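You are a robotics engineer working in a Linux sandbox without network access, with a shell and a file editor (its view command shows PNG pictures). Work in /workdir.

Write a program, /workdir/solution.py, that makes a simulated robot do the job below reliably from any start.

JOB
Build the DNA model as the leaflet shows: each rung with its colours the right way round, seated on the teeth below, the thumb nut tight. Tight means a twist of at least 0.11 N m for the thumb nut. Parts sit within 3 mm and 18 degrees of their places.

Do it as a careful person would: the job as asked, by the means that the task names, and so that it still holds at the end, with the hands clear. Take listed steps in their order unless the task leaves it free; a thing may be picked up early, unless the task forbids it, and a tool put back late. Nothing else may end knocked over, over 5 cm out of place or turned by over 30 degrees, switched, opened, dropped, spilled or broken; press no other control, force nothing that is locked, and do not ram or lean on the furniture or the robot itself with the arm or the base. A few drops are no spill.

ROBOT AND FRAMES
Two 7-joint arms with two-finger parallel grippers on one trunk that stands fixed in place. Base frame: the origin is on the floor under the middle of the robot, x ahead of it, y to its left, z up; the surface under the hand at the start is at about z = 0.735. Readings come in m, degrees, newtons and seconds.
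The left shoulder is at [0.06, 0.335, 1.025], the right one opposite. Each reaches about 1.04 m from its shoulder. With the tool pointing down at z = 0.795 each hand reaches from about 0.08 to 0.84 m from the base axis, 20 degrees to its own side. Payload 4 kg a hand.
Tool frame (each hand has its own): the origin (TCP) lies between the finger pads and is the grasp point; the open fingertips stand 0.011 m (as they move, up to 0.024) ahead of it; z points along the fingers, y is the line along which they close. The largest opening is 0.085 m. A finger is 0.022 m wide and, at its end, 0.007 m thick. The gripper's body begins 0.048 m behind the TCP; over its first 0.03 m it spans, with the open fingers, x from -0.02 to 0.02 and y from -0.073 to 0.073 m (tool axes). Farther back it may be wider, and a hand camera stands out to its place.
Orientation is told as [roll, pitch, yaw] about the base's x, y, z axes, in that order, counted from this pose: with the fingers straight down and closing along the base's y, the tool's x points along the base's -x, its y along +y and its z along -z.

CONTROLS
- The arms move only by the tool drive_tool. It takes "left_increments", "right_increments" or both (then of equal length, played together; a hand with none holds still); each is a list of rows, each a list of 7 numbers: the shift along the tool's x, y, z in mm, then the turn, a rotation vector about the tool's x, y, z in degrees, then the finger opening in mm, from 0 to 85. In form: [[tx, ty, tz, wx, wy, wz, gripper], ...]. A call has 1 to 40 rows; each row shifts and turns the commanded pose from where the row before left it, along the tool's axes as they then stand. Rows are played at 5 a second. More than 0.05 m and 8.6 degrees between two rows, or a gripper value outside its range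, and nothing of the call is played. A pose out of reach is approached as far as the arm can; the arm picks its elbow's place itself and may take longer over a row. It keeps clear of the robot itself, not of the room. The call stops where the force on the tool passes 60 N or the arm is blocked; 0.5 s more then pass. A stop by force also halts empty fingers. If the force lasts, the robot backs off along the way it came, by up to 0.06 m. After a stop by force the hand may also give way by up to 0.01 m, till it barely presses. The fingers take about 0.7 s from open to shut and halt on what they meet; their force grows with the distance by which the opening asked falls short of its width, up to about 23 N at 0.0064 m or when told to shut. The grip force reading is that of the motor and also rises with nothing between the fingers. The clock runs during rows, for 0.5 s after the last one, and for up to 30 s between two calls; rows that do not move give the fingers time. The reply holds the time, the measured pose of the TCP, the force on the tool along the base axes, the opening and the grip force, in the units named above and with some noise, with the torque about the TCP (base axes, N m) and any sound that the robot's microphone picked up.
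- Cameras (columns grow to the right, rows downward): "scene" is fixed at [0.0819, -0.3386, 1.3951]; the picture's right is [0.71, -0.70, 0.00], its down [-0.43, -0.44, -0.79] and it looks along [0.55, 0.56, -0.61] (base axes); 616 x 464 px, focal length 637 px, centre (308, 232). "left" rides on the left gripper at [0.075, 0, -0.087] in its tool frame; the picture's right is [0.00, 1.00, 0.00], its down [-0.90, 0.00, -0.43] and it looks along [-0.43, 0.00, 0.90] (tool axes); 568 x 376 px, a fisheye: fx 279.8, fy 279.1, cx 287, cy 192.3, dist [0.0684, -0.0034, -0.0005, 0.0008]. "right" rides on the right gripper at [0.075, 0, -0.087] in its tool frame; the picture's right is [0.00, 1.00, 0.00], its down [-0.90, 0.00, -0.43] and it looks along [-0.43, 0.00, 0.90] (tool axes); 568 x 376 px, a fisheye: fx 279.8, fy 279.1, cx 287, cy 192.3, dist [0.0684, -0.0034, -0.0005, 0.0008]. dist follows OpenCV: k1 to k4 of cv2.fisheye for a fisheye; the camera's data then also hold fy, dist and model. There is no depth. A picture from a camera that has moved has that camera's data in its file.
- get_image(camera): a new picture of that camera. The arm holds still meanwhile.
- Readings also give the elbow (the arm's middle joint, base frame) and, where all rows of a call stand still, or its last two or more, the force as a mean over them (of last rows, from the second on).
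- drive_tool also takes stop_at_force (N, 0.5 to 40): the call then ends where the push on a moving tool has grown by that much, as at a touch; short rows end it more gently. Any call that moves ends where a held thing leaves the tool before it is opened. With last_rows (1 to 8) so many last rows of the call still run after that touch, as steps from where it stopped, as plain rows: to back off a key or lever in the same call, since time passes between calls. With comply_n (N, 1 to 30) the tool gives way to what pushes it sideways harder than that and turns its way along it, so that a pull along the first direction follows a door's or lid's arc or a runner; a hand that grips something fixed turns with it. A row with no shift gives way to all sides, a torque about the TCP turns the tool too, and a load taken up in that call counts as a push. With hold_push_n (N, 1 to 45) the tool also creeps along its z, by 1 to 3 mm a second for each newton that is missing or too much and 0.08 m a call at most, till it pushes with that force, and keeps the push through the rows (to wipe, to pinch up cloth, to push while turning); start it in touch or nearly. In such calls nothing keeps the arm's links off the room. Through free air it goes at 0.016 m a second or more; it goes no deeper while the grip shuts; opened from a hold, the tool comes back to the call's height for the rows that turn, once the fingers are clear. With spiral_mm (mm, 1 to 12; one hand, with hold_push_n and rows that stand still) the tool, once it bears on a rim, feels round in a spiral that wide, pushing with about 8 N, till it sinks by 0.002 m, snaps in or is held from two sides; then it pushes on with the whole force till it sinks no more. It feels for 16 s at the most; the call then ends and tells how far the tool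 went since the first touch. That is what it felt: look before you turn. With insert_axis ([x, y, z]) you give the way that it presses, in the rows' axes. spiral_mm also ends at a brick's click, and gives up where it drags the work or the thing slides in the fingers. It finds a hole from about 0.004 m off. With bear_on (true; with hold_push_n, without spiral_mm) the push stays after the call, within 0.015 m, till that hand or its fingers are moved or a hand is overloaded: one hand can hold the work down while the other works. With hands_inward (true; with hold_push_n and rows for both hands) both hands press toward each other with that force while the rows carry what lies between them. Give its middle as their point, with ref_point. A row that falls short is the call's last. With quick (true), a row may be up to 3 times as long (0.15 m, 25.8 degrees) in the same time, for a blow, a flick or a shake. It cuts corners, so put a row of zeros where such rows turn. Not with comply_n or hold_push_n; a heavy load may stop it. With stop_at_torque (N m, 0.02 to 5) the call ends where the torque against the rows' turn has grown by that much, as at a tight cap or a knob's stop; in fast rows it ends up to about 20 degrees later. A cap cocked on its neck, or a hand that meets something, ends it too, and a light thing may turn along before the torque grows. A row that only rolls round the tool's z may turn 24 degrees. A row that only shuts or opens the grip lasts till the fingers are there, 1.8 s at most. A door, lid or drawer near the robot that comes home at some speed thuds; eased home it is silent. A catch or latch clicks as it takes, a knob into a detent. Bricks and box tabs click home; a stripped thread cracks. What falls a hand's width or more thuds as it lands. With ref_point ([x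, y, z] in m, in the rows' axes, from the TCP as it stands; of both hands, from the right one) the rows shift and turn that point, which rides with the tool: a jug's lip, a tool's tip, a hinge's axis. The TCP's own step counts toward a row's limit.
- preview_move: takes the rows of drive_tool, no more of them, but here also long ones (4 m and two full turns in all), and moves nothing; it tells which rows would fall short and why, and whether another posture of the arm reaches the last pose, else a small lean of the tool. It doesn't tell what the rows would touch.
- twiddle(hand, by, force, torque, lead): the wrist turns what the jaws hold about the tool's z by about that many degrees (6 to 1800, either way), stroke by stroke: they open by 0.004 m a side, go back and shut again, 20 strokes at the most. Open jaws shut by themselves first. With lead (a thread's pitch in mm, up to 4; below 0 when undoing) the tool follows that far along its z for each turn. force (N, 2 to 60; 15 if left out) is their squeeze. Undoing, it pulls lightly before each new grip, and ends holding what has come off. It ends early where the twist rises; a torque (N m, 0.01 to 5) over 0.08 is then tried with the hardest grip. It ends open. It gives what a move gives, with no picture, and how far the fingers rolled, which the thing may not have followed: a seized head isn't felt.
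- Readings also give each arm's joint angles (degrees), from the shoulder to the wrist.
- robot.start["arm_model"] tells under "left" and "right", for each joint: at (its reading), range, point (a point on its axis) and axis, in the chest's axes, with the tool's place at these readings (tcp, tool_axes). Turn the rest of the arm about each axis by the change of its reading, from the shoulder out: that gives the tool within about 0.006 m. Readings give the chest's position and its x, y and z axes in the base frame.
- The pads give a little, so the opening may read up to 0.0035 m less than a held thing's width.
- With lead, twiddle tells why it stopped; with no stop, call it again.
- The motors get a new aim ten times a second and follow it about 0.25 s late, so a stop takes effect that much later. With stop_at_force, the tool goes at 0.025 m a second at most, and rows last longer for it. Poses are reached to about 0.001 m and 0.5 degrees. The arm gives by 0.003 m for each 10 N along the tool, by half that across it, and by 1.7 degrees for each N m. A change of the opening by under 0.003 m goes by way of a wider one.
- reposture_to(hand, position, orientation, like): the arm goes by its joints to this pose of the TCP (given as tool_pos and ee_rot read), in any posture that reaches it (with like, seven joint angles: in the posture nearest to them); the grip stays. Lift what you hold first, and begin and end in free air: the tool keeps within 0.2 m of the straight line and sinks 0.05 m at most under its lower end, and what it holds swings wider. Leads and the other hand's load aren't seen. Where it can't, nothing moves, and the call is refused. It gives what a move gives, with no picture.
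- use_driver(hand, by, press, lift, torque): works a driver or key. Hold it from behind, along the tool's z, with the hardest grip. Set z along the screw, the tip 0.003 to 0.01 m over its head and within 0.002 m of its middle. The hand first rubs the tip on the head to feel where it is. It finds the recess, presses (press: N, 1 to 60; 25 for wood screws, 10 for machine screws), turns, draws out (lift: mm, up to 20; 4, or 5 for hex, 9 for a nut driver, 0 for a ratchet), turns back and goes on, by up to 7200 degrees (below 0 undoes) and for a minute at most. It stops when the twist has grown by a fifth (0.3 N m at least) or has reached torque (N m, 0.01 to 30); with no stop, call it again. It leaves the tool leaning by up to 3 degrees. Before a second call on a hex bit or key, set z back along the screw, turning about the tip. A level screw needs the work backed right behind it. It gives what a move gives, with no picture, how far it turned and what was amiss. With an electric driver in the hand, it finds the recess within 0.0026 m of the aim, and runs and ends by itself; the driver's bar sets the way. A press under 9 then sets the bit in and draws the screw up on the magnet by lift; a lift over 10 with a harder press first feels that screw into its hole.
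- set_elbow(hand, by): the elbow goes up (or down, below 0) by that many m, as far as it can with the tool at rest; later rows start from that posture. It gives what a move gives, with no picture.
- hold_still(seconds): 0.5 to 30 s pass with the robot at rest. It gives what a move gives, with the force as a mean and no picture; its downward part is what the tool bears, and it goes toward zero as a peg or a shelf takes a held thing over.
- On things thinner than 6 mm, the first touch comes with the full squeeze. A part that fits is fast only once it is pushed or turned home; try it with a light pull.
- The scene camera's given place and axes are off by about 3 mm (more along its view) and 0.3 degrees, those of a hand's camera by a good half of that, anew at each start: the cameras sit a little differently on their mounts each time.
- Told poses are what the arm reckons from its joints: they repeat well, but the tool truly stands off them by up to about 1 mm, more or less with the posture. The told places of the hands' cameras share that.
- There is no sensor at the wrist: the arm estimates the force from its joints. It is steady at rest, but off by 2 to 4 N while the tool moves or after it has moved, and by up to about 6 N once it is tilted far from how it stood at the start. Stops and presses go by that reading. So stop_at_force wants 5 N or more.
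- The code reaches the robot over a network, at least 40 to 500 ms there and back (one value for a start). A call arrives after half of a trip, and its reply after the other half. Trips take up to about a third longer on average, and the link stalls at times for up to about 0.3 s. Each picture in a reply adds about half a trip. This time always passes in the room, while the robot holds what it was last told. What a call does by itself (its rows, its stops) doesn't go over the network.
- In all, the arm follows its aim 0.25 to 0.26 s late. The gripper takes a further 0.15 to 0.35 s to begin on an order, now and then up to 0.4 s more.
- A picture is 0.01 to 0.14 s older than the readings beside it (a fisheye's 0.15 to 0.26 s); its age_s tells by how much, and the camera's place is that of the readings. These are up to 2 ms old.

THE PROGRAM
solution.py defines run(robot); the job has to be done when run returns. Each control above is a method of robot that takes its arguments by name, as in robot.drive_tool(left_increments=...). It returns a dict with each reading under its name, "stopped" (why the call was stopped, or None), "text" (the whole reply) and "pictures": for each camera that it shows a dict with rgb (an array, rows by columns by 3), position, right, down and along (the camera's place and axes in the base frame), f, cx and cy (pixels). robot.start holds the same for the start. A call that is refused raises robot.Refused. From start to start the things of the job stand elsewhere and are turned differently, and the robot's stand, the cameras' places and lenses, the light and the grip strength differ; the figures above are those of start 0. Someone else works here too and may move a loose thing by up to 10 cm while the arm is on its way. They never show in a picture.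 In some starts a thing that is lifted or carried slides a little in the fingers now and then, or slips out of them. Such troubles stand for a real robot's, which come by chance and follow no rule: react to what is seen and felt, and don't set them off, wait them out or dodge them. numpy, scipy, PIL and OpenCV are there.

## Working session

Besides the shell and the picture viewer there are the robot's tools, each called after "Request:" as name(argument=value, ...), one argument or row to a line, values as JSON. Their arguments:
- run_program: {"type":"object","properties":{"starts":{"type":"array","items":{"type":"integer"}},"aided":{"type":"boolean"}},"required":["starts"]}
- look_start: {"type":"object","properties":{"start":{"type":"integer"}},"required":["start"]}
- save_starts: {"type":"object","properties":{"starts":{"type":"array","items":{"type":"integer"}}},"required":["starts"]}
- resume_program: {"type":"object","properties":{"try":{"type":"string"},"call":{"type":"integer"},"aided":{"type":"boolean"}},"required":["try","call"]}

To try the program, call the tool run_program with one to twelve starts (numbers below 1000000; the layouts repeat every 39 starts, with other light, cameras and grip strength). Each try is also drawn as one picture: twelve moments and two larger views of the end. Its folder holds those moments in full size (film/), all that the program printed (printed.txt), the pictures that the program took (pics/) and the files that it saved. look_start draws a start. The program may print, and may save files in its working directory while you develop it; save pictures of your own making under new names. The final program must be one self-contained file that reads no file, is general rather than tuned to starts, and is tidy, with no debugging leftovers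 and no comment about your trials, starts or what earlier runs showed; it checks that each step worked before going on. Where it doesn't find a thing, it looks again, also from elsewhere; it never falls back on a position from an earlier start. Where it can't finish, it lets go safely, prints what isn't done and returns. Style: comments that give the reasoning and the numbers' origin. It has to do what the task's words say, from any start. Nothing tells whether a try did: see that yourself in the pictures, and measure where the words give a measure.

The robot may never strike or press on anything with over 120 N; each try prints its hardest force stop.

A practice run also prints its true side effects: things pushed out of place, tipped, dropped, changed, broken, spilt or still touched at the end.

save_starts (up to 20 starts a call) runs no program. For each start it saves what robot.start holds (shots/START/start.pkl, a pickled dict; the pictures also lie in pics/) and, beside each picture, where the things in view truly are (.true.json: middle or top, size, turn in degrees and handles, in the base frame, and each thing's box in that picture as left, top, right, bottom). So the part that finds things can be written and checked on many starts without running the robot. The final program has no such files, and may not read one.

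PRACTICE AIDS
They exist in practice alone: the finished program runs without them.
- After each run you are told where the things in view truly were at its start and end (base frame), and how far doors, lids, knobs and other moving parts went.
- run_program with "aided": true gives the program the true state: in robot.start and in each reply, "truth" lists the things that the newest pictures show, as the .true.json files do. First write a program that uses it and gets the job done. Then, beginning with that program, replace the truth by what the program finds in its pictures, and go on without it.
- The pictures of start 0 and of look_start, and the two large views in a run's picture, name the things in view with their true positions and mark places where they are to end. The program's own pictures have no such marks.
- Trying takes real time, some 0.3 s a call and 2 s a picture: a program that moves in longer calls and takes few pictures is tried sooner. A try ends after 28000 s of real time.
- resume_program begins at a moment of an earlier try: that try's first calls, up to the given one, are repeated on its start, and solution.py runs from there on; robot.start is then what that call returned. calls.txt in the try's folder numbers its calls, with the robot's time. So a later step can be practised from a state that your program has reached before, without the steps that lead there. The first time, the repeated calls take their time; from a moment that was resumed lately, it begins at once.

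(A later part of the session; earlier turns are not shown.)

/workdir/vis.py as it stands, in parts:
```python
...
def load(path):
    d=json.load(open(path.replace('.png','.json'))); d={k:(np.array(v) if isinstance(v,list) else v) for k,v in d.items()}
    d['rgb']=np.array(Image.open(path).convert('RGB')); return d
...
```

```bash
cd /workdir && cat src/a_geom.py src/b_models.py
```

```text
from collections import namedtuple
from functools import lru_cache
from itertools import product

import cv2
import numpy as np
from scipy.ndimage import gaussian_filter, gaussian_filter1d
from scipy.spatial import ConvexHull
from scipy.spatial.transform import Rotation

# ---------------------------------------------------------------- geometry
# Lengths are in metres and angles in degrees.

X, Y, UP = np.eye(3)


def unit(v):
    return v / (np.linalg.norm(v, axis=-1, keepdims=True) + 1e-12)


def wrap(angle, period=360.0):
    return (angle + period / 2) % period - period / 2


def turn(axis, angle):
    return Rotation.from_rotvec(np.radians(angle) * axis).as_matrix()


def bearing(v):
    return np.degrees(np.arctan2(v[1], v[0]))


def angle_between(a, b):
    return np.degrees(np.arccos(np.clip(unit(a) @ unit(b), -1, 1)))


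class Pose:
    """A frame: its origin p and its axes, the columns of R."""

    def __init__(self, p=(0, 0, 0), R=np.eye(3)):
        self.p, self.R = np.array(p, float), np.array(R, float)

    def __matmul__(self, other):
        return Pose(self.apply(other.p), self.R @ other.R)

    def apply(self, points):
        return np.asarray(points) @ self.R.T + self.p

    def inverse(self):
        return Pose(-self.p @ self.R, self.R.T)

    def shifted(self, by):
        return Pose(self.p + by, self.R)

    def at_height(self, z):
        return Pose([self.p[0], self.p[1], z], self.R)

    @property
    def heading(self):
        return bearing(self.R[:, 0])

    @property
    def tilt(self):
        return angle_between(self.R[:, 2], UP)


def level(p, heading=0.0):
    return Pose(p, turn(UP, heading))


# A model is a list of convex parts: the hull of some corners, or a ball of
# that radius round one corner. A part hides those of its own or a lower
# layer. One with no colour only hides; its own outline is not looked for.
Part = namedtuple("Part", "corners colour layer radius", defaults=(0, 0.0))


def box(x, y, z):
    return np.array(list(product(x, y, z)), float)


def disc(radius, *heights, sides=48):
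    a = np.linspace(0, 2 * np.pi, sides, endpoint=False)
    return np.vstack([np.c_[radius * np.cos(a), radius * np.sin(a), np.full(sides, z)] for z in heights])


def placed(parts, pose, **changes):
    return [part._replace(corners=pose.apply(part.corners), **changes) for part in parts]


def surface(parts, spacing=0.003):
    """Points spread over the parts' faces."""
    points = []
    for part in parts:
        corners = part.corners + part.radius * unit(box(*[np.linspace(-1, 1, 4)] * 3)) if part.radius else part.corners
        for a, b, c in corners[ConvexHull(corners, qhull_options="QJ").simplices]:
            ticks = np.linspace(0, 1, int(np.linalg.norm([b - a, c - a, c - b], axis=1).max() / spacing) + 2)
            u, v = [t.reshape(-1, 1) for t in np.meshgrid(ticks, ticks)]
            points.append(a + u * (b - a + v * (c - b)))
    points = np.vstack(points)
    return points[np.unique(np.round(points / spacing), axis=0, return_index=True)[1]]


def frame_along(direction):
    """Axes whose z is the given direction."""
    z = unit(direction)
    x = unit(np.cross(z, np.eye(3)[np.argmin(np.abs(z))]))
    return np.c_[x, np.cross(z, x), z]


def silhouette(part, eye):
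    """The part's outline from the eye: its edges' starts, ends and outward normals."""
    corners = part.corners
    ray = corners.mean(0) - eye
    axes = frame_along(ray)
    if part.radius:
        s = min(part.radius / np.linalg.norm(ray), 0.9)
        corners = eye + ray * (1 - s * s) + disc(part.radius * np.sqrt(1 - s * s), 0) @ axes.T
    local = (corners - eye) @ axes
    flat = 1000 * local[:, :2] / np.maximum(local[:, 2:], 1e-3)
    starts = corners[cv2.convexHull(flat.astype(np.float32), returnPoints=False)[:, 0]]
    ends = np.roll(starts, -1, 0)
    normals = unit(np.cross(starts - eye, ends - eye))
    return starts, ends, -normals * np.sign(normals @ ray)[:, None]


def along_edges(starts, ends, spacing):
    """Evenly spread points on a closed chain of edges, and the edge that each lies on."""
    lengths = np.linalg.norm(ends - starts, axis=1)
    total = np.cumsum(lengths)
    s = np.linspace(0, total[-1], int(np.clip(total[-1] / spacing, 12, 240)), endpoint=False)
    edge = np.searchsorted(total, s, side="right")
    share = (total[edge] - s) / lengths[edge]
    return ends[edge] + (starts - ends)[edge] * share[:, None], edge


def outline(parts, eye, pixel):
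    """Yields the unhidden outline of each coloured part: colour, points, normals."""
    cones = [silhouette(part, eye) for part in parts]
    for i, (part, (starts, ends, normals)) in enumerate(zip(parts, cones)):
        if part.colour is None:
            continue
        points, edge = along_edges(starts, ends, 3 * pixel * np.linalg.norm(starts - eye, axis=1).min())
        rays = unit(points - eye)
        free = np.ones(len(points), bool)
        for j, other in enumerate(parts):
            if j != i and other.layer >= part.layer:
                free &= (rays @ cones[j][2].T).max(1) > 1.5 * pixel
        if free.any():
            yield part.colour, points[free], normals[edge[free]]


# ---------------------------------------------------------------- the things

TABLE = 0.735
BALL_AT, BALL_R = 0.042, 0.0091
HUB_R, HUB_UNDER, HUB_OVER = 0.011, 0.0095, 0.0059
PARTNER = dict(red="green", green="red", yellow="blue", blue="yellow")


TWIST = 34.3
PITCH = HUB_UNDER + HUB_OVER
BASE_R, BASE_H, SEAT_H, ROD_R, ROD_H = 0.065, 0.019, 0.0325, 0.0039, 0.2135
NUT_R, NUT_H = 0.0145, 0.0144
TEETH = Part(box((-0.0105, 0.0105), (-0.003, 0.003), (HUB_OVER, 0.0095)) @ turn(UP, 90 + TWIST).T, None)


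def rung_parts(colour):
    """A rung about its middle, with that colour's end on +x and its teeth on +z."""
    parts = [Part(disc(HUB_R, -HUB_UNDER, HUB_OVER), "white"), TEETH]
    for side, paint in ((1, colour), (-1, PARTNER[colour])):
        parts.append(Part(np.array([side * BALL_AT * X]), paint, radius=BALL_R))
        parts.append(Part(box((side * 0.009, side * 0.036), (-0.0055, 0.0055), (-0.0042, 0.0042)), paint))
    return parts


def rod_part(start, layer):
    return Part(np.vstack([disc(ROD_R, start, ROD_H - 0.001), disc(ROD_R - 0.001, ROD_H)]), "any", layer)


STAND_PARTS = [Part(np.vstack([disc(BASE_R - 0.0003, 0, BASE_H - 0.0035), disc(BASE_R - 0.0038, BASE_H)]), "black", -3),
               Part(box((-0.0285, 0.0285), (-0.0484, -0.0236), [BASE_H]), "white", -2),
               Part(disc(HUB_R, BASE_H, SEAT_H), "white", -1)]
NUT_PARTS = [Part(disc(NUT_R, -NUT_H / 2, NUT_H / 2), "black")]

SEQUENCE = ("red", "yellow", "green", "blue", "blue", "red", "yellow", "green", "green", "yellow", "red")


def seat(step):
    """Where the rung of that step belongs on the stand; its +x end has the leaflet's colour."""
    return level([0, 0, SEAT_H + step * PITCH + HUB_UNDER], step * TWIST)


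def model_parts(built):
    """The stand with so many rungs on it."""
    parts = STAND_PARTS + [rod_part(SEAT_H + built * PITCH, built)]
    for step in range(built):
        parts += placed(rung_parts(SEQUENCE[step]), seat(step), layer=step)
    return parts


@lru_cache(None)
def model_points(built):
    return surface(model_parts(built), 0.006)


BOARD_HALF, BOARD_H = 0.115, 0.008
PEGS = box((-0.062, 0.062), (-0.085, 0, 0.085), [0])
BOARD_POINTS = np.vstack([box(*[np.linspace(-BOARD_HALF, BOARD_HALF, 58)] * 2, [BOARD_H])] + [
    peg + surface([Part(disc(0.007, BOARD_H, 0.016, sides=12), None), Part(disc(0.003, 0.016, 0.025, sides=8), None)])
    for peg in PEGS])
RUNG_POINTS, NUT_POINTS = surface(rung_parts("red")), surface(NUT_PARTS)

CAMERA = Pose([0.075, 0, -0.087], turn(Y, -25.47) @ turn(UP, 90))


def tip_ahead(opening):
    """The fingers swing on links: their tips stand 0.024 ahead of the TCP shut, 0.011 open."""
    return np.interp(opening, (0.0, 0.022, 0.04, 0.06, 0.085), (0.0243, 0.024, 0.0225, 0.0192, 0.011))


def pad_parts(opening):
    """The two pads as the hand's camera sees them, with their rounded corners."""
    faces, tip = opening / 2 + np.array([0.0004, 0.007]), tip_ahead(opening) + 0.0008
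    return [Part(np.vstack([box((-0.011, 0.011), side * faces, (tip - 0.0375, tip - 0.0032)),
                            box((-0.0078, 0.0078), side * faces, [tip])]), "black") for side in (1, -1)]


def jaw_parts(opening):
    """The pads, fingers, links and palm in the tool's frame."""
    w, tip = opening / 2, tip_ahead(opening)
    knuckle = np.interp(opening, (0.02, 0.085), (0.066, 0.075))
    finger = np.vstack([box((-0.0075, 0.0075), (w + 0.007, w + 0.008), [tip - 0.001]),
                        box((-0.0085, 0.0085), (w + 0.007, w + 0.015), (tip - 0.016, tip - 0.04))])
    link = np.vstack([box((-0.0185, 0.0185), (w + 0.001, w + 0.014), (tip - 0.04, tip - 0.05)),
                      box((-0.0195, 0.0195), (0.005, 0.025), [-0.075])])
    lever = np.vstack([box((-0.012, 0.012), (w + 0.005, w + 0.034), (tip - 0.046, tip - 0.056)),
                       box((-0.012, 0.012), (knuckle - 0.015, knuckle), (-0.068, -0.09))])
    shapes = [corners * (1, side, 1) for corners in (finger, link, lever) for side in (1, -1)]
    shapes.append(box((-0.016, 0.016), (-0.03, 0.03), (-0.098, -0.05)))
    return [Part(corners, None) for corners in shapes + [pad.corners for pad in pad_parts(opening)]]


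# Behind the jaws: the camera on its bracket, a box opposite it, a second housing, and the wrist.
WRIST_SHAPES = [np.vstack([box((0.065, 0.097), (-0.016, 0.016), (-0.116, -0.082)), box([0.04], (-0.01, 0.01), [-0.12])]),
                box((-0.056, -0.03), (-0.02, 0.02), (-0.12, -0.081)),
                box((0, 0.08), (-0.048, 0.048), (-0.175, -0.133)),
                box((-0.02, 0.02), (-0.043, 0.043), (-0.1, -0.07)),
                disc(0.043, -0.098, -0.2, sides=8),
                disc(0.055, -0.2, -0.37, sides=8)]


@lru_cache(None)
def hand_hulls(opening):
    return [ConvexHull(corners) for corners in [part.corners for part in jaw_parts(opening)] + WRIST_SHAPES]


def clearance(tools, opening, obstacles, enough=0.03):
    """The least gap between the hand, at any of these poses, and the obstacles; counted up to enough."""
    gap = enough
    for tool in tools:
        local = tool.inverse().apply(obstacles)
        local = local[np.abs(local[:, 1]) < 0.08 + enough]
        local = local[(np.abs(local[:, 0] - 0.02) < 0.08 + enough) & (local[:, 2] < 0.025 + enough)]
        for hull in hand_hulls(opening):
            near = local[((local > hull.min_bound - gap) & (local < hull.max_bound + gap)).all(1)]
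            if len(near):
                gap = min(gap, (near @ hull.equations[:, :3].T + hull.equations[:, 3]).max(1).min())
    return gap


def lowest_point(tool, opening):
    return min(tool.apply(hull.points)[:, 2].min() for hull in hand_hulls(opening))
```

```bash
cd /workdir && cat src/c_view.py src/d_scene.py
```

```text
# ---------------------------------------------------------------- pictures

# Shares of red and blue in a pixel, after the picture has been divided by the
# colour of the table's wood; that takes out the lamp and the camera's cast.
HUES = dict(red=(0.60, 0.205), green=(0.18, 0.31), blue=(0.13, 0.62), yellow=(0.47, 0.11),
            white=(0.30, 0.37), board=(0.263, 0.415), wood=(0.335, 0.33))


def likeness(rgb, colour):
    """How well pixels fit a named colour, from 0 to 1."""
    light = rgb.mean(-1)
    if colour == "any":
        return np.ones_like(light)
    hue = rgb[..., ::2] / (3 * light[..., None] + 1e-3)
    off = hue - np.float32(HUES["white"])
    if colour == "black":
        return np.clip((0.72 - light) / 0.25, 0, 1) * np.clip((0.14 - np.linalg.norm(off, axis=-1)) / 0.04, 0, 1)
    if colour in ("white", "board", "wood"):
        width = 0.055 if colour == "white" else 0.025
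        miss = np.linalg.norm(hue - np.float32(HUES[colour]), axis=-1) / width
        return np.exp(-miss ** 4) * np.clip((light - (0.4 if colour != "board" else 0.2)) / 0.15, 0, 1)
    # Gloss and blur move a paint's hue along the line towards white.
    line = np.float32(HUES[colour]) - np.float32(HUES["white"])
    depth = off @ line / (line @ line)
    aside = np.linalg.norm(off - depth[..., None] * line, axis=-1)
    return np.clip((depth - 0.35) / 0.3, 0, 1) * np.exp(-(aside / 0.06) ** 4) * np.clip(light / 0.06 - 1, 0, 1)


class View:
    """A fisheye picture of a hand's camera, with the hand itself masked out."""

    def __init__(self, picture, opening, mount_error=(0, 0, 0), wood=(1, 1, 1)):
        self.lens = picture
        u, _, vt = np.linalg.svd(np.array([picture["right"], picture["down"], picture["along"]]))
        self.axes = u @ vt
        self.tool = tool = Pose(picture["position"], self.axes.T) @ CAMERA.inverse()
        self.eye = np.array(picture["position"]) + tool.R @ mount_error
        self.pixel = 1 / picture["f"]
        self.rgb = np.asarray(picture["rgb"], np.float32) / np.float32(wood)
        self.clear = np.ones(self.rgb.shape[:2], np.uint8)
        self.clear[[0, 1, -2, -1]] = self.clear[:, [0, 1, -2, -1]] = 0
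        if opening is not None:
            self.hide(placed(jaw_parts(opening), tool))

    def hide(self, parts):
        for part in parts:
            starts, ends, _ = silhouette(part, self.eye)
            points = along_edges(starts, ends, 0.001)[0]
            cv2.fillPoly(self.clear, [np.round(self.project(points)).astype(np.int32)], 0)

    def project(self, points):
        lens = self.lens
        q = (points - self.eye) @ self.axes.T
        r = np.hypot(q[..., 0], q[..., 1]) + 1e-12
        t = np.minimum(np.arctan2(r, q[..., 2]), 1.5)
        scale = t * np.polyval([*lens["dist"][::-1], 1], t * t) / r
        return np.stack([lens["cx"] + lens["f"] * scale * q[..., 0],
                         lens["cy"] + lens["fy"] * scale * q[..., 1]], -1).astype(np.float32)

    def sample(self, points):
        """Colours at a 2-D array of points, and which of them the camera can see."""
        uv = self.project(points)
        return (cv2.remap(self.rgb, uv, None, cv2.INTER_LINEAR),
                cv2.remap(self.clear, uv, None, cv2.INTER_NEAREST) > 0)


def find_edges(view, colour, points, normals, reach):
    """Where that colour ends along each normal: offsets in pixels, and how clear each edge is.

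    Points that the camera cannot see get a clearness of -1.
    """
    steps = np.arange(-reach - 3, reach + 3.1, 0.5)
    size = view.pixel * np.linalg.norm(points - view.eye, axis=1)
    rgb, seen = view.sample(points[:, None] + (normals * size[:, None])[:, None] * steps[:, None])
    slope = np.linalg.norm(gaussian_filter1d(rgb, 1.5, axis=1, order=1), axis=-1)
    like = likeness(rgb, colour)
    # Columns 6..-6 are the places searched; the colour is judged 2.5 pixels to either side.
    here, before, after = slope[:, 6:-6], slope[:, 5:-7], slope[:, 7:-5]
    score = like[:, 1:-11] * here / (here + 0.03) * (here >= before) * (here > after)
    if colour != "any":
        score *= 1 - 0.8 * like[:, 11:-1]
    score *= seen[:, 1:-11] & seen[:, 11:-1]
    best = np.argmax(score / (1 + 0.5 * (steps[6:-6] / reach) ** 2), axis=1)
    at = np.arange(len(points)), best
    peak = 0.25 * (after[at] - before[at]) / np.maximum(2 * here[at] - before[at] - after[at], 1e-6)
    middle = len(steps) // 2
    visible = seen[:, middle - 5] & seen[:, middle + 5]
    return steps[6:-6][best] + np.clip(peak, -0.25, 0.25), np.where(visible, score[at], -1.0)


def fit(views, parts, pose, freedom, others=(), reaches=(10, 7, 4, 3, 2, 2)):
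    """Moves a model till its outline lies on the edges in all views.

    freedom tells how far it may be off: three shifts and three turns in its
    own axes. others are parts in the base frame that can hide it. Returns the
    pose and the share of the outline that was found where it should be.
    """
    prior = 1 / np.maximum(np.r_[freedom[:3], np.radians(freedom[3:])], 1e-7) ** 2
    moved = np.zeros(6)
    for reach in reaches:
        rows, offsets, clear = [], [], []
        for view in views:
            for colour, points, normals in outline(placed(parts, pose) + list(others), view.eye, view.pixel):
                offset, clearness = find_edges(view, colour, points, normals, reach)
                size = view.pixel * np.linalg.norm(points - view.eye, axis=1, keepdims=True)
                row = np.c_[normals @ pose.R, np.cross(points - pose.p, normals) @ pose.R] / size
                keep = clearness >= 0
                rows.append(row[keep])
                offsets.append(offset[keep])
                clear.append(clearness[keep])
        if sum(map(len, rows)) < 15:
            return pose, 0.0
        rows, offsets, clear = np.vstack(rows), np.concatenate(offsets), np.concatenate(clear)
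        step = np.zeros(6)
        for spread in np.geomspace(reach, max(0.5, reach / 6), 5):
            # Neighbouring points share their errors, so each counts for only a quarter.
            weight = 0.25 * clear / (1 + ((offsets - rows @ step) / spread) ** 2) ** 2
            step = np.linalg.solve(rows.T @ (rows * weight[:, None]) + np.diag(prior),
                                   rows.T @ (weight * offsets) - prior * moved)
        pose = pose @ Pose(step[:3], Rotation.from_rotvec(step[3:]).as_matrix())
        moved += step
    return pose, float(np.mean((np.abs(offsets - rows @ step) < 1.2) & (clear > 0.1)))


def mount_error(picture, opening, wood):
    """How far the camera sits off its told place, from where it sees its own pads."""
    parts = pad_parts(opening) + jaw_parts(opening)[:-2]
    view = View(picture, None, wood=wood)
    pads, _ = fit([view], parts, view.tool, (0.003, 0.003, 0.003, 0, 0, 0))
    return (view.tool.p - pads.p) @ view.tool.R


# ---------------------------------------------------------------- finding things

CELL = 0.002
# A loose rung: the colour at its pose's +x end, and its roll about the bar once that has been seen.
Rung = namedtuple("Rung", "colour pose roll", defaults=(None,))


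class Plan:
    """The table from straight above, merged from several views."""

    def __init__(self, views, x=(0.16, 0.96), y=(-0.56, 0.80)):
        self.views = views
        self.xy = np.stack(np.meshgrid(np.arange(*x, CELL), np.arange(*y, CELL), indexing="ij"), -1)

    def maps(self, z, *colours):
        """How well each cell at that height fits each colour; near, steep views count most."""
        points = np.dstack([self.xy, np.full(self.xy.shape[:2], z)])
        sums, total = 0.0, 1e-6
        for view in self.views:
            rgb, seen = view.sample(points)
            weight = seen * ((view.eye[2] - z) / np.linalg.norm(points - view.eye, axis=-1)) ** 8
            sums = sums + weight * np.array([likeness(rgb, colour) for colour in colours])
            total = total + weight
        return np.float32(sums / total)

    def cell(self, point):
        return tuple(np.clip(np.round((point[:2] - self.xy[0, 0]) / CELL).astype(int), 0,
                             np.array(self.xy.shape[:2]) - 1))

    def best(self, score):
        at = np.unravel_index(np.argmax(score), score.shape)
        return at, self.xy[at]

    def near(self, point, radius):
        return np.linalg.norm(self.xy - point[:2], axis=-1) < radius


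def round_kernel(radius):
    n = 2 * int(round(radius / CELL)) + 1
    return cv2.getStructuringElement(cv2.MORPH_ELLIPSE, (n, n))


def disc_mean(image, radius, inner=0.0):
    r = np.arange(-int(radius / CELL), int(radius / CELL) + 1) * CELL
    distance = np.hypot(*np.meshgrid(r, r))
    kernel = np.float32((distance <= radius) & (distance >= inner))
    return cv2.filter2D(image, -1, kernel / kernel.sum())


def offset(image, by):
    """The map's values that far from each cell."""
    return cv2.warpAffine(image, np.float32([[1, 0, -by[1] / CELL], [0, 1, -by[0] / CELL]]), image.shape[::-1])


def nearest_views(views, point, count):
    def rank(view):
        seen = view.sample(point + disc(0.035, 0, sides=12)[None])[1].mean()
        return np.linalg.norm(view.eye - point) / (seen + 0.01)
    return sorted(views, key=rank)[:count]


def rung_guesses(plan, z):
    """Yields score, colour and pose wherever two partner colours flank a white hub."""
    red, green, yellow, blue, white = plan.maps(z, "red", "green", "yellow", "blue", "white")
    hub = np.minimum(disc_mean(white, 0.008) / 0.4, 1)
    for colour, pair in (("red", (red, green)), ("yellow", (yellow, blue))):
        # Taking off the colour's share round about keeps wide things, like cloth, out.
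        bars = [np.maximum(disc_mean(m, 0.004) - disc_mean(m, 0.018, 0.013), 0) for m in pair]
        best, heading = np.zeros_like(hub), np.zeros_like(hub)
        for angle in range(0, 360, 6):
            way = turn(UP, angle)[:, 0]
            ends = [sum(offset(m, side * s * way) for s in (0.018, 0.03, 0.044)) / 3
                    for m, side in zip(bars, (1, -1))]
            score = np.sqrt(ends[0] * ends[1]) * (0.3 + 0.7 * hub)
            heading[score > best] = angle
            best = np.maximum(best, score)
        while best.max() > 0.2:
            at, xy = plan.best(best)
            yield best[at], colour, level([*xy, z], heading[at])
            best[plan.near(xy, 0.015)] = 0


def overlap(a, b):
    """Whether two rungs would need the same room; a gap under 10 mm between their axes can't be."""
    axis = np.linspace(-BALL_AT, BALL_AT, 15)[:, None] * X
    gaps = np.linalg.norm(a.apply(axis)[:, None, :2] - b.apply(axis)[:, :2], axis=-1)
    return np.mean(gaps.min(1) < 0.01) > 0.25


def find_rungs(plan):
    """All loose rungs. They are sought at two heights: on the table or a board, and on higher things."""
    guesses = [guess for z in (0.754, 0.778) for guess in rung_guesses(plan, z)]
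    rungs = []
    for _, colour, pose in sorted(guesses, key=lambda guess: -guess[0]):
        if any(rung.colour == colour and overlap(pose, rung.pose) for rung in rungs):
            continue
        pose, found = fit(nearest_views(plan.views, pose.p, 3), rung_parts(colour), pose,
                          (0.01, 0.01, 0.015, 0, 12, 5), reaches=(10, 7, 7, 5, 4, 3, 2, 2))
        if found > 0.45 and TABLE < pose.p[2] < TABLE + 0.07:
            if not any(np.linalg.norm(pose.p - rung.pose.p) < 0.014 for rung in rungs):
                rungs.append(Rung(colour, pose))
    return rungs


class HubModel:
    """A rung's hub in half-millimetre voxels, to tell how the rung is rolled about its bar.

    The bar and the balls look alike at any roll. The hub does not: it has
    tapered teeth on top, a notch below, and a dark bore.
    """

    STEP, HALF = 0.0005, 34

    def __init__(self):
        self.ticks = np.arange(-self.HALF, self.HALF + 1) * self.STEP
        x, y, z = np.meshgrid(self.ticks, self.ticks, self.ticks, indexing="ij")
        r = np.hypot(x, y)
        along, across, _ = np.moveaxis(np.stack([x, y, z], -1) @ turn(UP, 90 + TWIST), -1, 0)
        notch = (z < 0.0038 - HUB_UNDER) & (np.abs(x) < 0.0039 - 0.5 * (z + HUB_UNDER))
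        body = (r < HUB_R) & (z > -HUB_UNDER) & (z < HUB_OVER) & ~notch
        teeth = ((np.abs(along) < 0.0118) & (z >= HUB_OVER) & (z < 0.0095)
                 & (np.abs(across) < 0.0035 - 0.5 * (z - HUB_OVER)))
        bar = (np.abs(y) < 0.0055) & (np.abs(z) < 0.0042) & (r >= HUB_R)
        self.kind = ((body | teeth) & (r > 0.0043)) + 2 * (bar & (x > 0)) + 3 * (bar & (x < 0))
        solid = np.float32(self.kind > 0)
        self.normal = -unit(np.stack(np.gradient(gaussian_filter(solid, 1.0)), -1))
        self.shut_in = gaussian_filter(solid, 6.0) * (1 + 2 * (r < 0.005))

    def misfit(self, view, pose):
        """What is left of the picture round the hub once the best lighting of the model is taken off."""
        grid = np.stack(np.meshgrid(self.ticks[2:-2:2], self.ticks[2:-2:2]), -1)
        ray = unit(pose.p - view.eye)
        side = unit(np.cross(ray, pose.R[:, 0]))
        plane = grid @ np.array([np.cross(side, ray), side])
        rgb, seen = view.sample(pose.p + plane)
        cells = np.round((plane[:, :, None] + self.ticks[:, None] * ray) @ pose.R / self.STEP).astype(int)
        cells = np.moveaxis(np.clip(cells + self.HALF, 0, 2 * self.HALF), -1, 0)
        first = np.argmax(self.kind[tuple(cells)] > 0, axis=-1)
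        hit = tuple(np.take_along_axis(c, first[..., None], -1)[..., 0] for c in cells)
        kind, normal = self.kind[hit], self.normal[hit] @ pose.R.T
        light = np.dstack([np.ones(kind.shape), normal, np.abs(normal[..., 2]), self.shut_in[hit]])
        ground = np.dstack([np.ones(kind.shape), 100 * grid, (100 * grid) ** 2])
        terms = np.dstack([(kind == 0)[..., None] * ground, (kind == 1)[..., None] * light,
                           (kind == 2)[..., None] * light[..., :1], (kind == 3)[..., None] * light[..., :1]])
        use = seen & (np.linalg.norm(grid, axis=-1) < 0.0155)
        if use.sum() < 200:
            return 0.0
        terms, rgb = gaussian_filter(terms, (0.7, 0.7, 0))[use], rgb[use]
        rest = rgb - terms @ np.linalg.lstsq(terms, rgb, rcond=None)[0]
        # Hue varies less than light does, so it counts threefold.
        light_off = rest.mean(-1, keepdims=True)
        return float(np.log(np.mean(np.linalg.norm(np.c_[light_off, 3 * (rest - light_off)], axis=-1))))

    def roll(self, views, rung):
        """The angle about its bar by which the rung is off the given pose."""
        parts = [part if part.radius else part._replace(colour=None) for part in rung_parts(rung.colour)]
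        poses = [fit([view], parts, rung.pose, (0.001, 0.001, 0.001, 0, 1, 1), reaches=(3, 2))[0] for view in views]
        return min(range(-180, 180, 10), key=lambda angle: sum(
            self.misfit(view, pose @ Pose(R=turn(X, angle))) for view, pose in zip(views, poses)))


def find_nut(plan):
    """The nut is the one black spot of its size."""
    guesses = []
    for z in (0.746, 0.754, 0.762):
        black, board = plan.maps(z, "black", "board")
        black = np.maximum(black - board, 0)
        score = disc_mean(black, 0.012) - disc_mean(black, 0.032, 0.023)
        for _ in range(3):
            at, xy = plan.best(score)
            guesses.append((score[at], level([*xy, z])))
            score[plan.near(xy, 0.02)] = 0
    for score, pose in sorted(guesses, key=lambda guess: -guess[0]):
        if score > 0.45:
            pose, found = fit(nearest_views(plan.views, pose.p, 3), NUT_PARTS, pose, (0.005, 0.005, 0.006, 8, 8, 0))
            if found > 0.5 and TABLE < pose.p[2] < TABLE + 0.06:
                return pose
    return None


def find_stand(plan, built):
    """The stand is a black disc; the white label on it tells how it is turned."""
    black, white = plan.maps(TABLE + BASE_H, "black", "white")
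    score = disc_mean(black, 0.06, 0.048) - disc_mean(black, 0.085, 0.075)
    for _ in range(3):
        _, xy = plan.best(score)
        score[plan.near(xy, 0.05)] = 0
        label = box(np.linspace(-0.026, 0.026, 14), np.linspace(-0.046, -0.026, 6), [0])
        poses = [level([*xy, TABLE], angle) for angle in range(0, 360, 4)]
        pose = max(poses, key=lambda pose: sum(white[plan.cell(p)] for p in pose.apply(label)))
        pose, found = fit(nearest_views(plan.views, pose.p, 4), model_parts(built), pose,
                          (0.005, 0.005, 0.001, 0.3, 0.3, 5))
        if found > 0.5:
            return level([*pose.p[:2], TABLE], pose.heading)
    return None


def regions(mask, smallest):
    """Yields each connected region of at least that area."""
    count, labels, stats, _ = cv2.connectedComponentsWithStats(np.uint8(mask))
    for i in range(1, count):
        if stats[i, cv2.CC_STAT_AREA] * CELL ** 2 > smallest:
            yield labels == i


def opened(mask, radius):
    return cv2.morphologyEx(np.uint8(mask), cv2.MORPH_OPEN, round_kernel(radius)) > 0


def find_boards(plan):
    """The poses of the grey boards, turned so that their pegs stand at PEGS."""
    board, = plan.maps(TABLE + BOARD_H, "board")
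    for region in regions(opened(board > 0.4, 0.004), 0.02):
        middle, _, angle = cv2.minAreaRect(np.float32(1000 * plan.xy[region]))
        poses = [level([middle[0] / 1000, middle[1] / 1000, TABLE], angle + quarter) for quarter in (0, 90)]
        yield min(poses, key=lambda pose: sum(board[plan.cell(p)] for p in pose.apply(PEGS)))


class Scene:
    """What a survey shows: the parts, the points to keep clear of, and the free table."""

    def __init__(self, views, built):
        self.plan = plan = Plan(views)
        self.built = built
        self.stand = find_stand(plan, built)
        if self.stand is None:
            return
        for view in views:
            view.hide(placed(model_parts(built), self.stand))
        self.rungs = [rung for rung in find_rungs(plan) if np.linalg.norm((rung.pose.p - self.stand.p)[:2]) > 0.018]
        self.nut = find_nut(plan)
        boards = list(find_boards(plan))
        wood, white, anything = plan.maps(TABLE, "wood", "white", "any")
        # Cells that the model hides in every view count as bare, but only next to it.
        bare = (wood > 0.35) | ((anything < 0.5) & plan.near(self.stand.p, 0.15))
        known = plan.near(self.stand.p, BASE_R + 0.02)
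        for pose in boards:
            known |= np.abs((plan.xy - pose.p[:2]) @ pose.R[:2, :2]).max(-1) < BOARD_HALF + 0.012
        for pose in [rung.pose for rung in self.rungs] + [self.nut] * (self.nut is not None):
            known |= plan.near(pose.p, 0.075)
        self.room = cv2.distanceTransform(np.uint8(np.pad(~opened(~bare, 0.003), 1)), cv2.DIST_L2, 5)[1:-1, 1:-1] * CELL
        self.fixed = np.vstack([pose.apply(BOARD_POINTS) for pose in boards] + [
            self.clutter(opened(~bare & ~known, 0.008)), self.leaflet(opened((white > 0.6) & ~bare, 0.004))])

    def clutter(self, mask):
        """Unknown things are taken to be as high as the folded clothes, 45 mm."""
        xy = self.plan.xy[::3, ::3][mask[::3, ::3]]
        return np.vstack([np.c_[xy, np.full(len(xy), TABLE + h)] for h in (0.015, 0.03, 0.045)])

    def leaflet(self, white):
        """The leaflet rises from the near edge of its white sheet, 0.265 high and leaning back by 29 degrees."""
        points = [np.zeros((0, 3))]
        for region in regions(white & (self.plan.xy[..., 0] > 0.6), 0.01):
            columns = np.flatnonzero(region.any(0))[::3]
            foot = np.c_[self.plan.xy[region.argmax(0)[columns], columns], np.full(len(columns), TABLE)]
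            points += [foot + h * np.array([0.55, 0, 1]) for h in np.arange(0, 0.266, 0.006)]
        return np.vstack(points)

    def obstacles(self, but=None):
        """Points on everything except the one thing (a rung, "nut" or "stand") that is to be touched."""
        clouds = [self.fixed] + [rung.pose.apply(RUNG_POINTS) for rung in self.rungs if rung is not but]
        if but != "nut" and self.nut is not None:
            clouds.append(self.nut.apply(NUT_POINTS))
        if but != "stand":
            clouds.append(self.stand.apply(model_points(self.built)))
        return np.vstack(clouds)
```

```bash
cd /workdir && cat src/e_hand.py src/xprev.py src/dbg.py mk.py dev.py t3.py; cat truth.py
```

```text
# ---------------------------------------------------------------- the arms

DOWN = np.diag([-1.0, 1.0, -1.0])
SAFE_Z = 1.01


class Setback(Exception):
    """A step did not go as meant; the caller makes the hand safe and looks again."""


def pointing_down(p, camera_side=180.0, lean=0.0):
    """A tool pose with its camera on that bearing, and the wrist leaning that way too."""
    return Pose(p, turn(UP, camera_side) @ turn(Y, lean) @ turn(X, 180))


def between(start, end, shift, swing):
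    """Poses from just after start up to end, at most that far apart."""
    spin = Rotation.from_matrix(start.R.T @ end.R).as_rotvec()
    count = max(np.linalg.norm(end.p - start.p) / shift, np.degrees(np.linalg.norm(spin)) / swing)
    shares = np.linspace(0, 1, int(count) + 2)[1:]
    return [Pose(start.p + s * (end.p - start.p), start.R @ Rotation.from_rotvec(s * spin).as_matrix()) for s in shares]


def along(path, shift, swing):
    return [pose for start, end in zip(path, path[1:]) for pose in between(start, end, shift, swing)]


def rows_for(path, opening):
    steps = [start.inverse() @ end for start, end in zip(path, path[1:])]
    return [[*map(float, 1000 * step.p), *map(float, Rotation.from_matrix(step.R).as_rotvec(degrees=True)),
             float(1000 * opening)] for step in steps]


class Hand:
    """One arm with its gripper and camera."""

    def __init__(self, robot, name):
        self.robot, self.name, self.side = robot, name, 1 if name == "left" else -1
        self.reply = robot.start
        self.opening = min(self.read("gripper_width"), 0.085)
        self.drift, self.mount_error, self.wood = np.zeros(3), np.zeros(3), np.ones(3)
        model = robot.start["arm_model"][name]
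        shoulder, elbow, wrist = np.array(model["point"])[[1, 3, 5]]
        self.shoulder = shoulder + robot.start["chest position"]
        self.links = np.linalg.norm([elbow - shoulder, wrist - elbow, model["tcp"] - wrist], axis=1)
        self.hub = np.array([0.38, 0.1 + 0.27 * self.side, 1.03])

    def read(self, what):
        return np.array(self.reply[f"{self.name}_{what}"])

    @property
    def pose(self):
        """The tool's pose in the frame of the last picture, which the readings miss by up to 1 mm."""
        R = Rotation.from_euler("xyz", self.read("ee_rot"), degrees=True).as_matrix() @ DOWN
        return Pose(self.read("tool_pos") - self.drift, R)

    def posture(self, tool, swivel=30):
        """For a tool pose: how far the arm is from its limits (0 at one of them), and joint 7's angle.

        The elbow is taken to stand up and 30 degrees outward, as the arm likes to hold it.
        """
        upper, fore, hand = self.links
        wrist = tool.p - hand * tool.R[:, 2]
        span = np.linalg.norm(wrist - self.shoulder)
        ahead = (wrist - self.shoulder) / span
        up = turn(ahead, -self.side * swivel) @ unit(UP - ahead * ahead[2])
        c = np.clip((upper ** 2 + span ** 2 - fore ** 2) / (2 * upper * span), -1, 0.9999)
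        upper_arm = c * ahead + np.sqrt(1 - c * c) * up
        forearm = wrist - self.shoulder - upper * upper_arm
        hinge = np.cross(forearm, tool.R[:, 2])
        joint5 = angle_between(np.cross(upper_arm, forearm), hinge)
        joint6 = angle_between(forearm, tool.R[:, 2])
        joint7 = wrap(180 + self.side * np.degrees(np.arctan2(hinge @ tool.R[:, 0], hinge @ tool.R[:, 1])))
        # One unit of ease is 0.1 m of reach or 25 degrees of a joint. Joint 6 near 0 locks the wrist.
        ease = min((upper + fore - 0.006 - span) / 0.1, (span - 0.27) / 0.1, (115 - joint6) / 25, (joint6 - 15) / 25,
                   (170 - joint5) / 25, (self.side * (wrist[1] - 0.05) + 0.3) / 0.1)
        return ease, joint7

    def ease(self, tools):
        return min(self.posture(tool)[0] for tool in tools)

    def at_hub(self, joint7):
        """The upright pose, near the trunk and above everything, at which joint 7 has that angle."""
        straight = self.posture(pointing_down(self.hub))[1]
        return pointing_down(self.hub, 180 + self.side * (straight - joint7))

    def can(self, path):
        """Whether the arm itself says that it can follow these poses."""
        rows = rows_for([self.pose] + along([self.pose] + path, 0.5, 100), self.opening)
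        self.said = self.robot.preview_move(**{self.name + "_increments": rows})["text"]
        return "fall short" not in self.said

    def drive(self, rows, **options):
        """Plays rows; tells whether all of them were played."""
        for first in range(0, len(rows), 40):
            self.reply = self.robot.drive_tool(**{self.name + "_increments": rows[first:first + 40]}, **options)
            if self.reply["stopped"]:
                log("stopped", self.name, self.reply["stopped"], self.pose.p, self.read("force"))  #dbg
                return False
        return True

    def move(self, *path, pace=0.04, rest=0, **options):
        """Goes through the poses at pace metres a row, and stands still for rest more rows."""
        poses = [self.pose] + along([self.pose, *path], pace, 8)
        return self.drive(rows_for(poses + poses[-1:] * rest, self.opening), **options)
def holding(s=0.0, lean=35, out=0.006, depth=0.007, yaw=0):
    R = pointing_down((0, 0, 0), -yaw, lean).R
    return Pose(s * X + turn(UP, -yaw) @ [out, 0, -depth] - R @ [0.011, 0, 0.024], R)
def run(robot):
    H = [Hand(robot, n) for n in ('left', 'right')]
    for h in H: h.move(pointing_down([0.3, 0.05 + 0.5 * h.side, 1.03]))
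    G = holding(yaw=7); out = []
    for h in H:
        h.move(pointing_down(h.hub)); log(h.read('joint angles'), h.posture(h.pose))
        for S in ((0.4, 0.14), (0.5, 0.15), (0.6, 0.15), (0.68, 0.1), (0.55, 0.03)):
            for az in range(0, 360, 15):
                T = lambda z: level([*S, z], az) @ G
                path = [T(0.985), T(0.975).shifted(T(1).R[:, 1] * 0.04), T(0.975).shifted(T(1).R[:, 1] * -0.04), T(0.965), T(0.87), T(0.777)]
                e = h.ease(path); q = np.unwrap([h.posture(p)[1] for p in path], period=360)
                if e < -0.5: continue
                res = []
                for w in (0, -360 * np.sign(q[0])):
                    if abs(q[0] + w) > 230: continue
                    j = np.clip(q[0] + w, -165, 165); now = h.read('joint angles')[6]
                    ok = h.can([h.at_hub(a) for a in np.linspace(now, j, 4)] + path); res.append((ok, h.said[:230]))
                out.append((h.name, S, az, e, q, res))
        h.move(pointing_down([0.3, 0.05 + 0.5 * h.side, 1.03]))
    pickle.dump(out, open('prev.pkl', 'wb'))


import pickle, time
np.set_printoptions(precision=4, suppress=True, linewidth=200)
NOW = [0.0]
def log(*a):
    with open('log.txt', 'a') as f: print('%6.1f' % NOW[0], *[round(float(x), 4) if isinstance(x, (float, np.floating)) else x for x in a], file=f)
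COUNT = [0]
def keep(view, tag, hand):
    COUNT[0] += 1
    pickle.dump(dict(lens=view.lens, opening=float(hand.read('gripper_width')), err=hand.mount_error, wood=hand.wood, hand=hand.name, reading=hand.read('tool_pos')), open('v%03d_%s.pkl' % (COUNT[0], tag), 'wb'))
    return COUNT[0]
def eul(P): return np.r_[P.p * 1000, Rotation.from_matrix(P.R).as_euler('xyz', degrees=True)].round(1)
import glob,sys,re
src=''.join(open(f).read() for f in sorted(glob.glob('/workdir/src/[a-z]_*.py')))
if 'final' in sys.argv:
    src=''.join(l for l in src.splitlines(True) if '#dbg' not in l)
else:
    src+=open('/workdir/src/dbg.py').read()
    for a in sys.argv[1:]: src+='\n'+open(a).read()
open('/workdir/solution.py','w').write(src)
compile(src,'s','exec'); print(len(src.splitlines()),'lines')
import glob,sys,time
exec(''.join(open(f).read() for f in sorted(glob.glob('/workdir/src/[a-z]_*.py'))))
import vis, ds, truth
from vis import sheet
from PIL import Image
np.set_printoptions(precision=4,suppress=True,linewidth=200)
def tool_of(st,h): return Pose(st[h+'_tool_pos'],Rotation.from_euler('xyz',st[h+'_ee_rot'],degrees=True).as_matrix()@np.diag([-1.,1,-1]))
def mkviews(run):
    err={}
    L=ds.looks(run); wood={}; out=[]
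    for d in L:
        h=d['hand']
        if h not in wood: wood[h]=np.median(d['rgb'][100:220,150:420].reshape(-1,3),0)
        if h not in err: err[h]=mount_error(d,0.085,wood[h])
        v=View(d,d['state'][h+'_gripper_width'],err[h],wood[h]); v.tag=d['tag']; v.truth=d['truth']; v.hand=h; v.state=d['state']
        out.append(v)
    return out
def show(v,parts,f=3,pad=12,box_=None,mask=False):
    im=(255*np.clip(v.rgb*np.array([1.12,1,0.79])*0.7,0,1)**0.8).astype(np.uint8)
    if mask: im[v.clear==0,0]//=2; im[v.clear==0,2]+=60
    pts=[v.project(p) for c,p,n in outline(parts,v.eye,v.pixel)]
    P=np.vstack(pts) if pts else np.zeros((0,2))
    if box_ is None:
        Q=np.clip(P,0,[567,375]) if len(P) else np.array([[0,0],[60,60]]); a=np.maximum(Q.min(0)-pad,0).astype(int); b=np.minimum(Q.max(0)+pad,[568,376]).astype(int)
    else: a,b=np.array(box_[:2]),np.array(box_[2:])
    im=cv2.resize(im[a[1]:b[1],a[0]:b[0]],None,fx=f,fy=f,interpolation=cv2.INTER_CUBIC)
    for q in P: 
        x,y=np.round((q-a+0.5)*f-0.5).astype(int)
        cv2.rectangle(im,(int(x),int(y)),(int(x)+(f>2),int(y)+(f>2)),(255,0,255),-1)
    return im
def tpose(t): return level(t['centre'],t['yaw'])
def tcol(t): return 'red' if 'red' in t['name'] else 'yellow'
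def fitdims(model,D,cases,free,iters=4,reach=3):
    """cases: (views,pose). model(D in mm)."""
    D=np.array(D,float); n=len(D)
    for it in range(iters):
        H=np.eye(n)/3.**2; g=np.zeros(n); Q=[]
        for ci,(V,P) in enumerate(cases):
            P,q=fit(V,model(D),P,free); cases[ci]=(V,P); Q.append(round(q,2)); obs=[]
            for i,v in enumerate(V):
                pp=model(D)
                for k in range(len(pp)):
                    for c,pt,nn in outline(placed([p._replace(colour=p.colour if m==k else None) for m,p in enumerate(pp)],P),v.eye,v.pixel):
                        o,cl=find_edges(v,c,pt,nn,reach); ok=cl>0.2
                        if ok.sum(): obs.append((i,k,unit(pt+nn*(o*v.pixel*np.linalg.norm(pt-v.eye,axis=1))[:,None]-v.eye)[ok]))
            def res(x):
                pp=model(D+x[:n]); Pn=P@Pose(x[n:n+3]/1000,Rotation.from_rotvec(x[n+3:n+6],degrees=True).as_matrix()); dv=x[n+6:].reshape(-1,3)
                return np.concatenate([(r@Pn.R@silhouette(pp[k],Pn.inverse().apply(V[i].eye+dv[i]/1000))[2].T).max(1)/V[i].pixel for i,k,r in obs])
            m=n+6+3*len(V); r0=res(np.zeros(m)); J=np.array([(res(np.eye(m)[i]*0.02)-r0)/0.02 for i in range(m)]).T; W=1/(1+(r0/0.8)**2)
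            h=J.T@(J*W[:,None]); b=J.T@(W*r0); h[n:,n:]+=np.diag(1/np.r_[np.array(free[:3])*1000+1e-3,np.array(free[3:])+1e-3,np.full(3*len(V),0.6)]**2)
            K=h[:n,n:]@np.linalg.inv(h[n:,n:]); H+=h[:n,:n]-K@h[n:,:n]; g+=b[:n]-K@b[n:]
        D-=np.linalg.solve(H,g); print(D.round(2),Q)
    return D
from dev import *
ims=[]
for s in (1,2,5,12,22,26):
    V=[v for v in mkviews(f'009_start{s}') if 'survey' in v.tag]; T={}
    for v in V:
        for t in v.truth: T[(t['name'],tuple(t['centre']))]=t
    T=list(T.values()); t0=time.time(); plan=Plan(V); S=find_stand(plan,0); t1=time.time(); R=find_rungs(plan); t2=time.time(); N=find_nut(plan); t3=time.time()
    st=[t for t in T if t['name']=='helix stand'][0]; nt=[t for t in T if t['name']=='thumb nut'][0]
    print(s,'time %.1f %.1f %.1f'%(t1-t0,t2-t1,t3-t2),'stand',S and ((S.p-st['centre'])[:2]*1000).round(1),S and round(wrap(S.heading-st['yaw']),1),'nut',N and ((N.p-nt['centre'])*1000).round(1),len(R))
    for r in R:
        t=min([t for t in T if ' and ' in t['name']],key=lambda t:np.linalg.norm(r.pose.p-t['centre']))
        e=(r.pose.p-t['centre'])*1000
        if abs(e).max()>2 or t['tilt']>2 or r.pose.tilt>2.5 or abs(wrap(r.pose.heading-t['yaw']))>2: print('   ',r.colour,e.round(1),round(wrap(r.pose.heading-t['yaw']),1),round(r.pose.tilt),t['tilt'])
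    if s in(5,22,26):
        m=plan.maps(TABLE+0.004,'white','wood','board'); ims.append((m.transpose(1,2,0)*255).astype(np.uint8)[::-1,::-1])
sheet(ims,3,'v/a.png')
import json,pickle,numpy as np
def things(s):
    T={}
    for c in ['scene','left','right']:
        for t in json.load(open(f'shots/{s}/pics/000_{c}.true.json'))['things']:
            T[(t['name'],tuple(t['centre']))]=t
    return list(T.values())
def start(s): return pickle.load(open(f'shots/{s}/start.pkl','rb'))
```

View /workdir/start0/pics/000_scene.png

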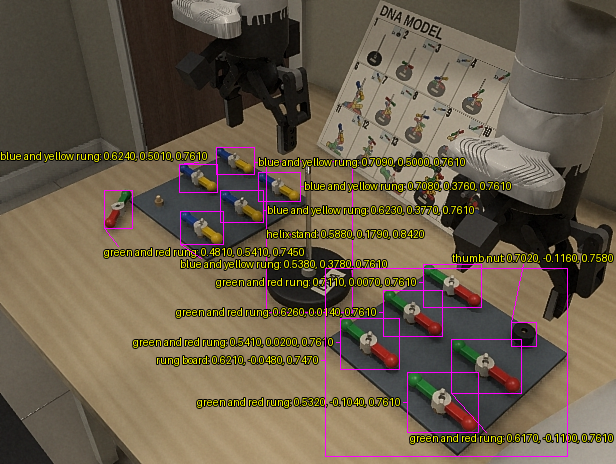

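```bash
cd /workdir && cat runs/011_start0/log.txt; python -c "
import pickle,numpy as np
O=pickle.load(open('runs/011_start0/prev.pkl','rb'))
print(len(O))
last=None
for h,S,az,e,q,res in O:
    if (h,S)!=last: print(); print(h,S,end=': '); last=(h,S)
    print('%d:%.2f/q%d/%s'%(az,e,q[0],''.join('Y' if r[0] else 'n' for r in res)),end=' ')
print()
import collections
c=0
for h,S,az,e,q,res in O:
    if e>0 and not any(r[0] for r in res):
        c+=1
        if c<12: print(h,S,az,round(e,2),q.round(),[r[1] for r in res])
"
```

```text
   0.0 [-70.9  34.  -98.4 104.6  34.   82.5 145.8] (np.float64(1.5781488889877437), np.float64(158.83606552272744))
   0.0 [-28.3  22.7 -74.8  99.3  22.8  75.5 128.4] (np.float64(1.5465912523266865), np.float64(126.10853845688752))
155

left (0.4, 0.14): 0:0.32/q-35/Y 15:0.56/q-45/Y 30:0.86/q-54/Y 45:1.20/q-63/Y 60:1.28/q-73/Y 75:0.79/q-82/Y 90:0.23/q-93/Y 105:-0.35/q-107/Y 120:-0.31/q-129/Y 135:-0.39/q-169/nn 180:-0.38/q81/n 195:0.01/q66/Y 210:0.48/q54/Y 225:0.97/q45/Y 240:0.89/q37/Y 255:0.66/q29/Y 270:0.46/q22/Y 285:0.28/q14/Y 300:0.15/q5/Y 315:0.08/q-3/Y 330:0.08/q-14/Y 345:0.16/q-24/Y 
left (0.5, 0.15): 0:-0.35/q-26/n 15:-0.12/q-38/Y 30:0.21/q-50/Y 45:0.62/q-61/Y 60:1.00/q-71/Y 75:1.36/q-81/Y 90:0.80/q-92/Y 105:0.20/q-105/Y 120:-0.43/q-124/Y 135:-0.29/q-155/YY 150:0.08/q159/YY 165:0.21/q121/Y 180:0.32/q96/Y 195:0.62/q80/Y 210:1.03/q68/Y 225:1.31/q58/Y 240:0.98/q50/Y 255:0.66/q43/Y 270:0.36/q36/Y 285:0.08/q28/Y 300:-0.18/q20/Y 315:-0.38/q11/Y 330:-0.48/q0/n 345:-0.49/q-12/n 
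left (0.6, 0.15): 45:-0.50/q-59/n 60:0.06/q-70/Y 75:0.43/q-81/Y 90:0.86/q-92/Y 105:0.73/q-105/Y 120:0.10/q-122/Y 135:-0.43/q-147/YY 150:-0.00/q174/YY 165:0.43/q136/YY 180:0.94/q110/Y 195:1.36/q93/Y 210:1.68/q80/Y 225:1.37/q71/Y 240:0.97/q63/Y 255:0.56/q57/Y 270:0.12/q52/Y 285:-0.43/q49/n 
left (0.68, 0.1): 75:-0.36/q-86/n 90:0.08/q-96/Y 105:0.56/q-109/Y 120:0.46/q-126/Y 135:-0.07/q-150/YY 150:-0.06/q176/YY 165:0.39/q143/YY 180:0.86/q118/Y 195:1.29/q102/Y 210:1.10/q90/Y 225:0.63/q82/Y 240:0.16/q77/Y 255:-0.29/q78/n 
left (0.55, 0.03): 45:-0.20/q-69/Y 60:0.32/q-80/Y 75:0.74/q-91/Y 90:0.85/q-103/Y 105:0.21/q-119/Y 120:-0.36/q-143/YY 135:-0.09/q-179/YY 150:0.37/q141/YY 165:0.87/q114/Y 180:1.30/q95/Y 195:1.64/q82/Y 210:1.43/q73/Y 225:1.01/q65/Y 240:0.60/q59/Y 255:0.15/q54/Y 270:-0.39/q52/n 
right (0.4, 0.14): 0:-0.42/q-63/n 135:-0.16/q54/Y 150:0.36/q58/Y 165:0.80/q63/Y 180:1.24/q70/Y 195:1.66/q79/Y 210:1.44/q90/Y 225:1.07/q106/Y 240:0.58/q129/Y 255:0.12/q163/YY 270:-0.38/q-157/YY 285:-0.03/q-129/Y 300:0.60/q-110/Y 315:0.88/q-96/Y 330:0.44/q-84/Y 345:0.04/q-74/Y 
right (0.5, 0.15): 150:-0.10/q74/Y 165:0.36/q76/Y 180:0.84/q83/Y 195:1.29/q92/Y 210:1.18/q105/Y 225:0.75/q123/Y 240:0.27/q150/YY 255:-0.15/q-174/YY 270:-0.00/q-143/Yn 285:0.58/q-121/Y 300:0.51/q-105/Y 315:0.04/q-93/Y 330:-0.39/q-83/n 
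right (0.6, 0.15): 165:-0.10/q92/Y 180:0.38/q97/Y 195:0.81/q106/Y 210:0.97/q121/Y 225:0.52/q142/YY 240:0.13/q171/YY 255:0.13/q-158/Yn 270:0.59/q-133/Yn 285:0.15/q-116/Y 300:-0.33/q-103/n 
right (0.68, 0.1): 165:-0.17/q101/n 180:0.29/q106/Y 195:0.70/q117/Y 210:0.77/q134/YY 225:0.36/q158/YY 240:0.19/q-171/YY 255:0.49/q-145/Yn 270:0.12/q-125/Y 285:-0.36/q-110/n 
right (0.55, 0.03): 120:-0.21/q62/n 135:0.19/q63/Y 150:0.64/q68/Y 165:1.11/q75/Y 180:1.57/q84/Y 195:1.34/q95/Y 210:0.94/q112/Y 225:0.48/q137/YY 240:-0.03/q172/YY 255:-0.31/q-151/YY 270:0.21/q-125/Y 285:0.84/q-108/Y 300:0.56/q-95/Y 315:0.12/q-83/Y 330:-0.27/q-73/n 
```

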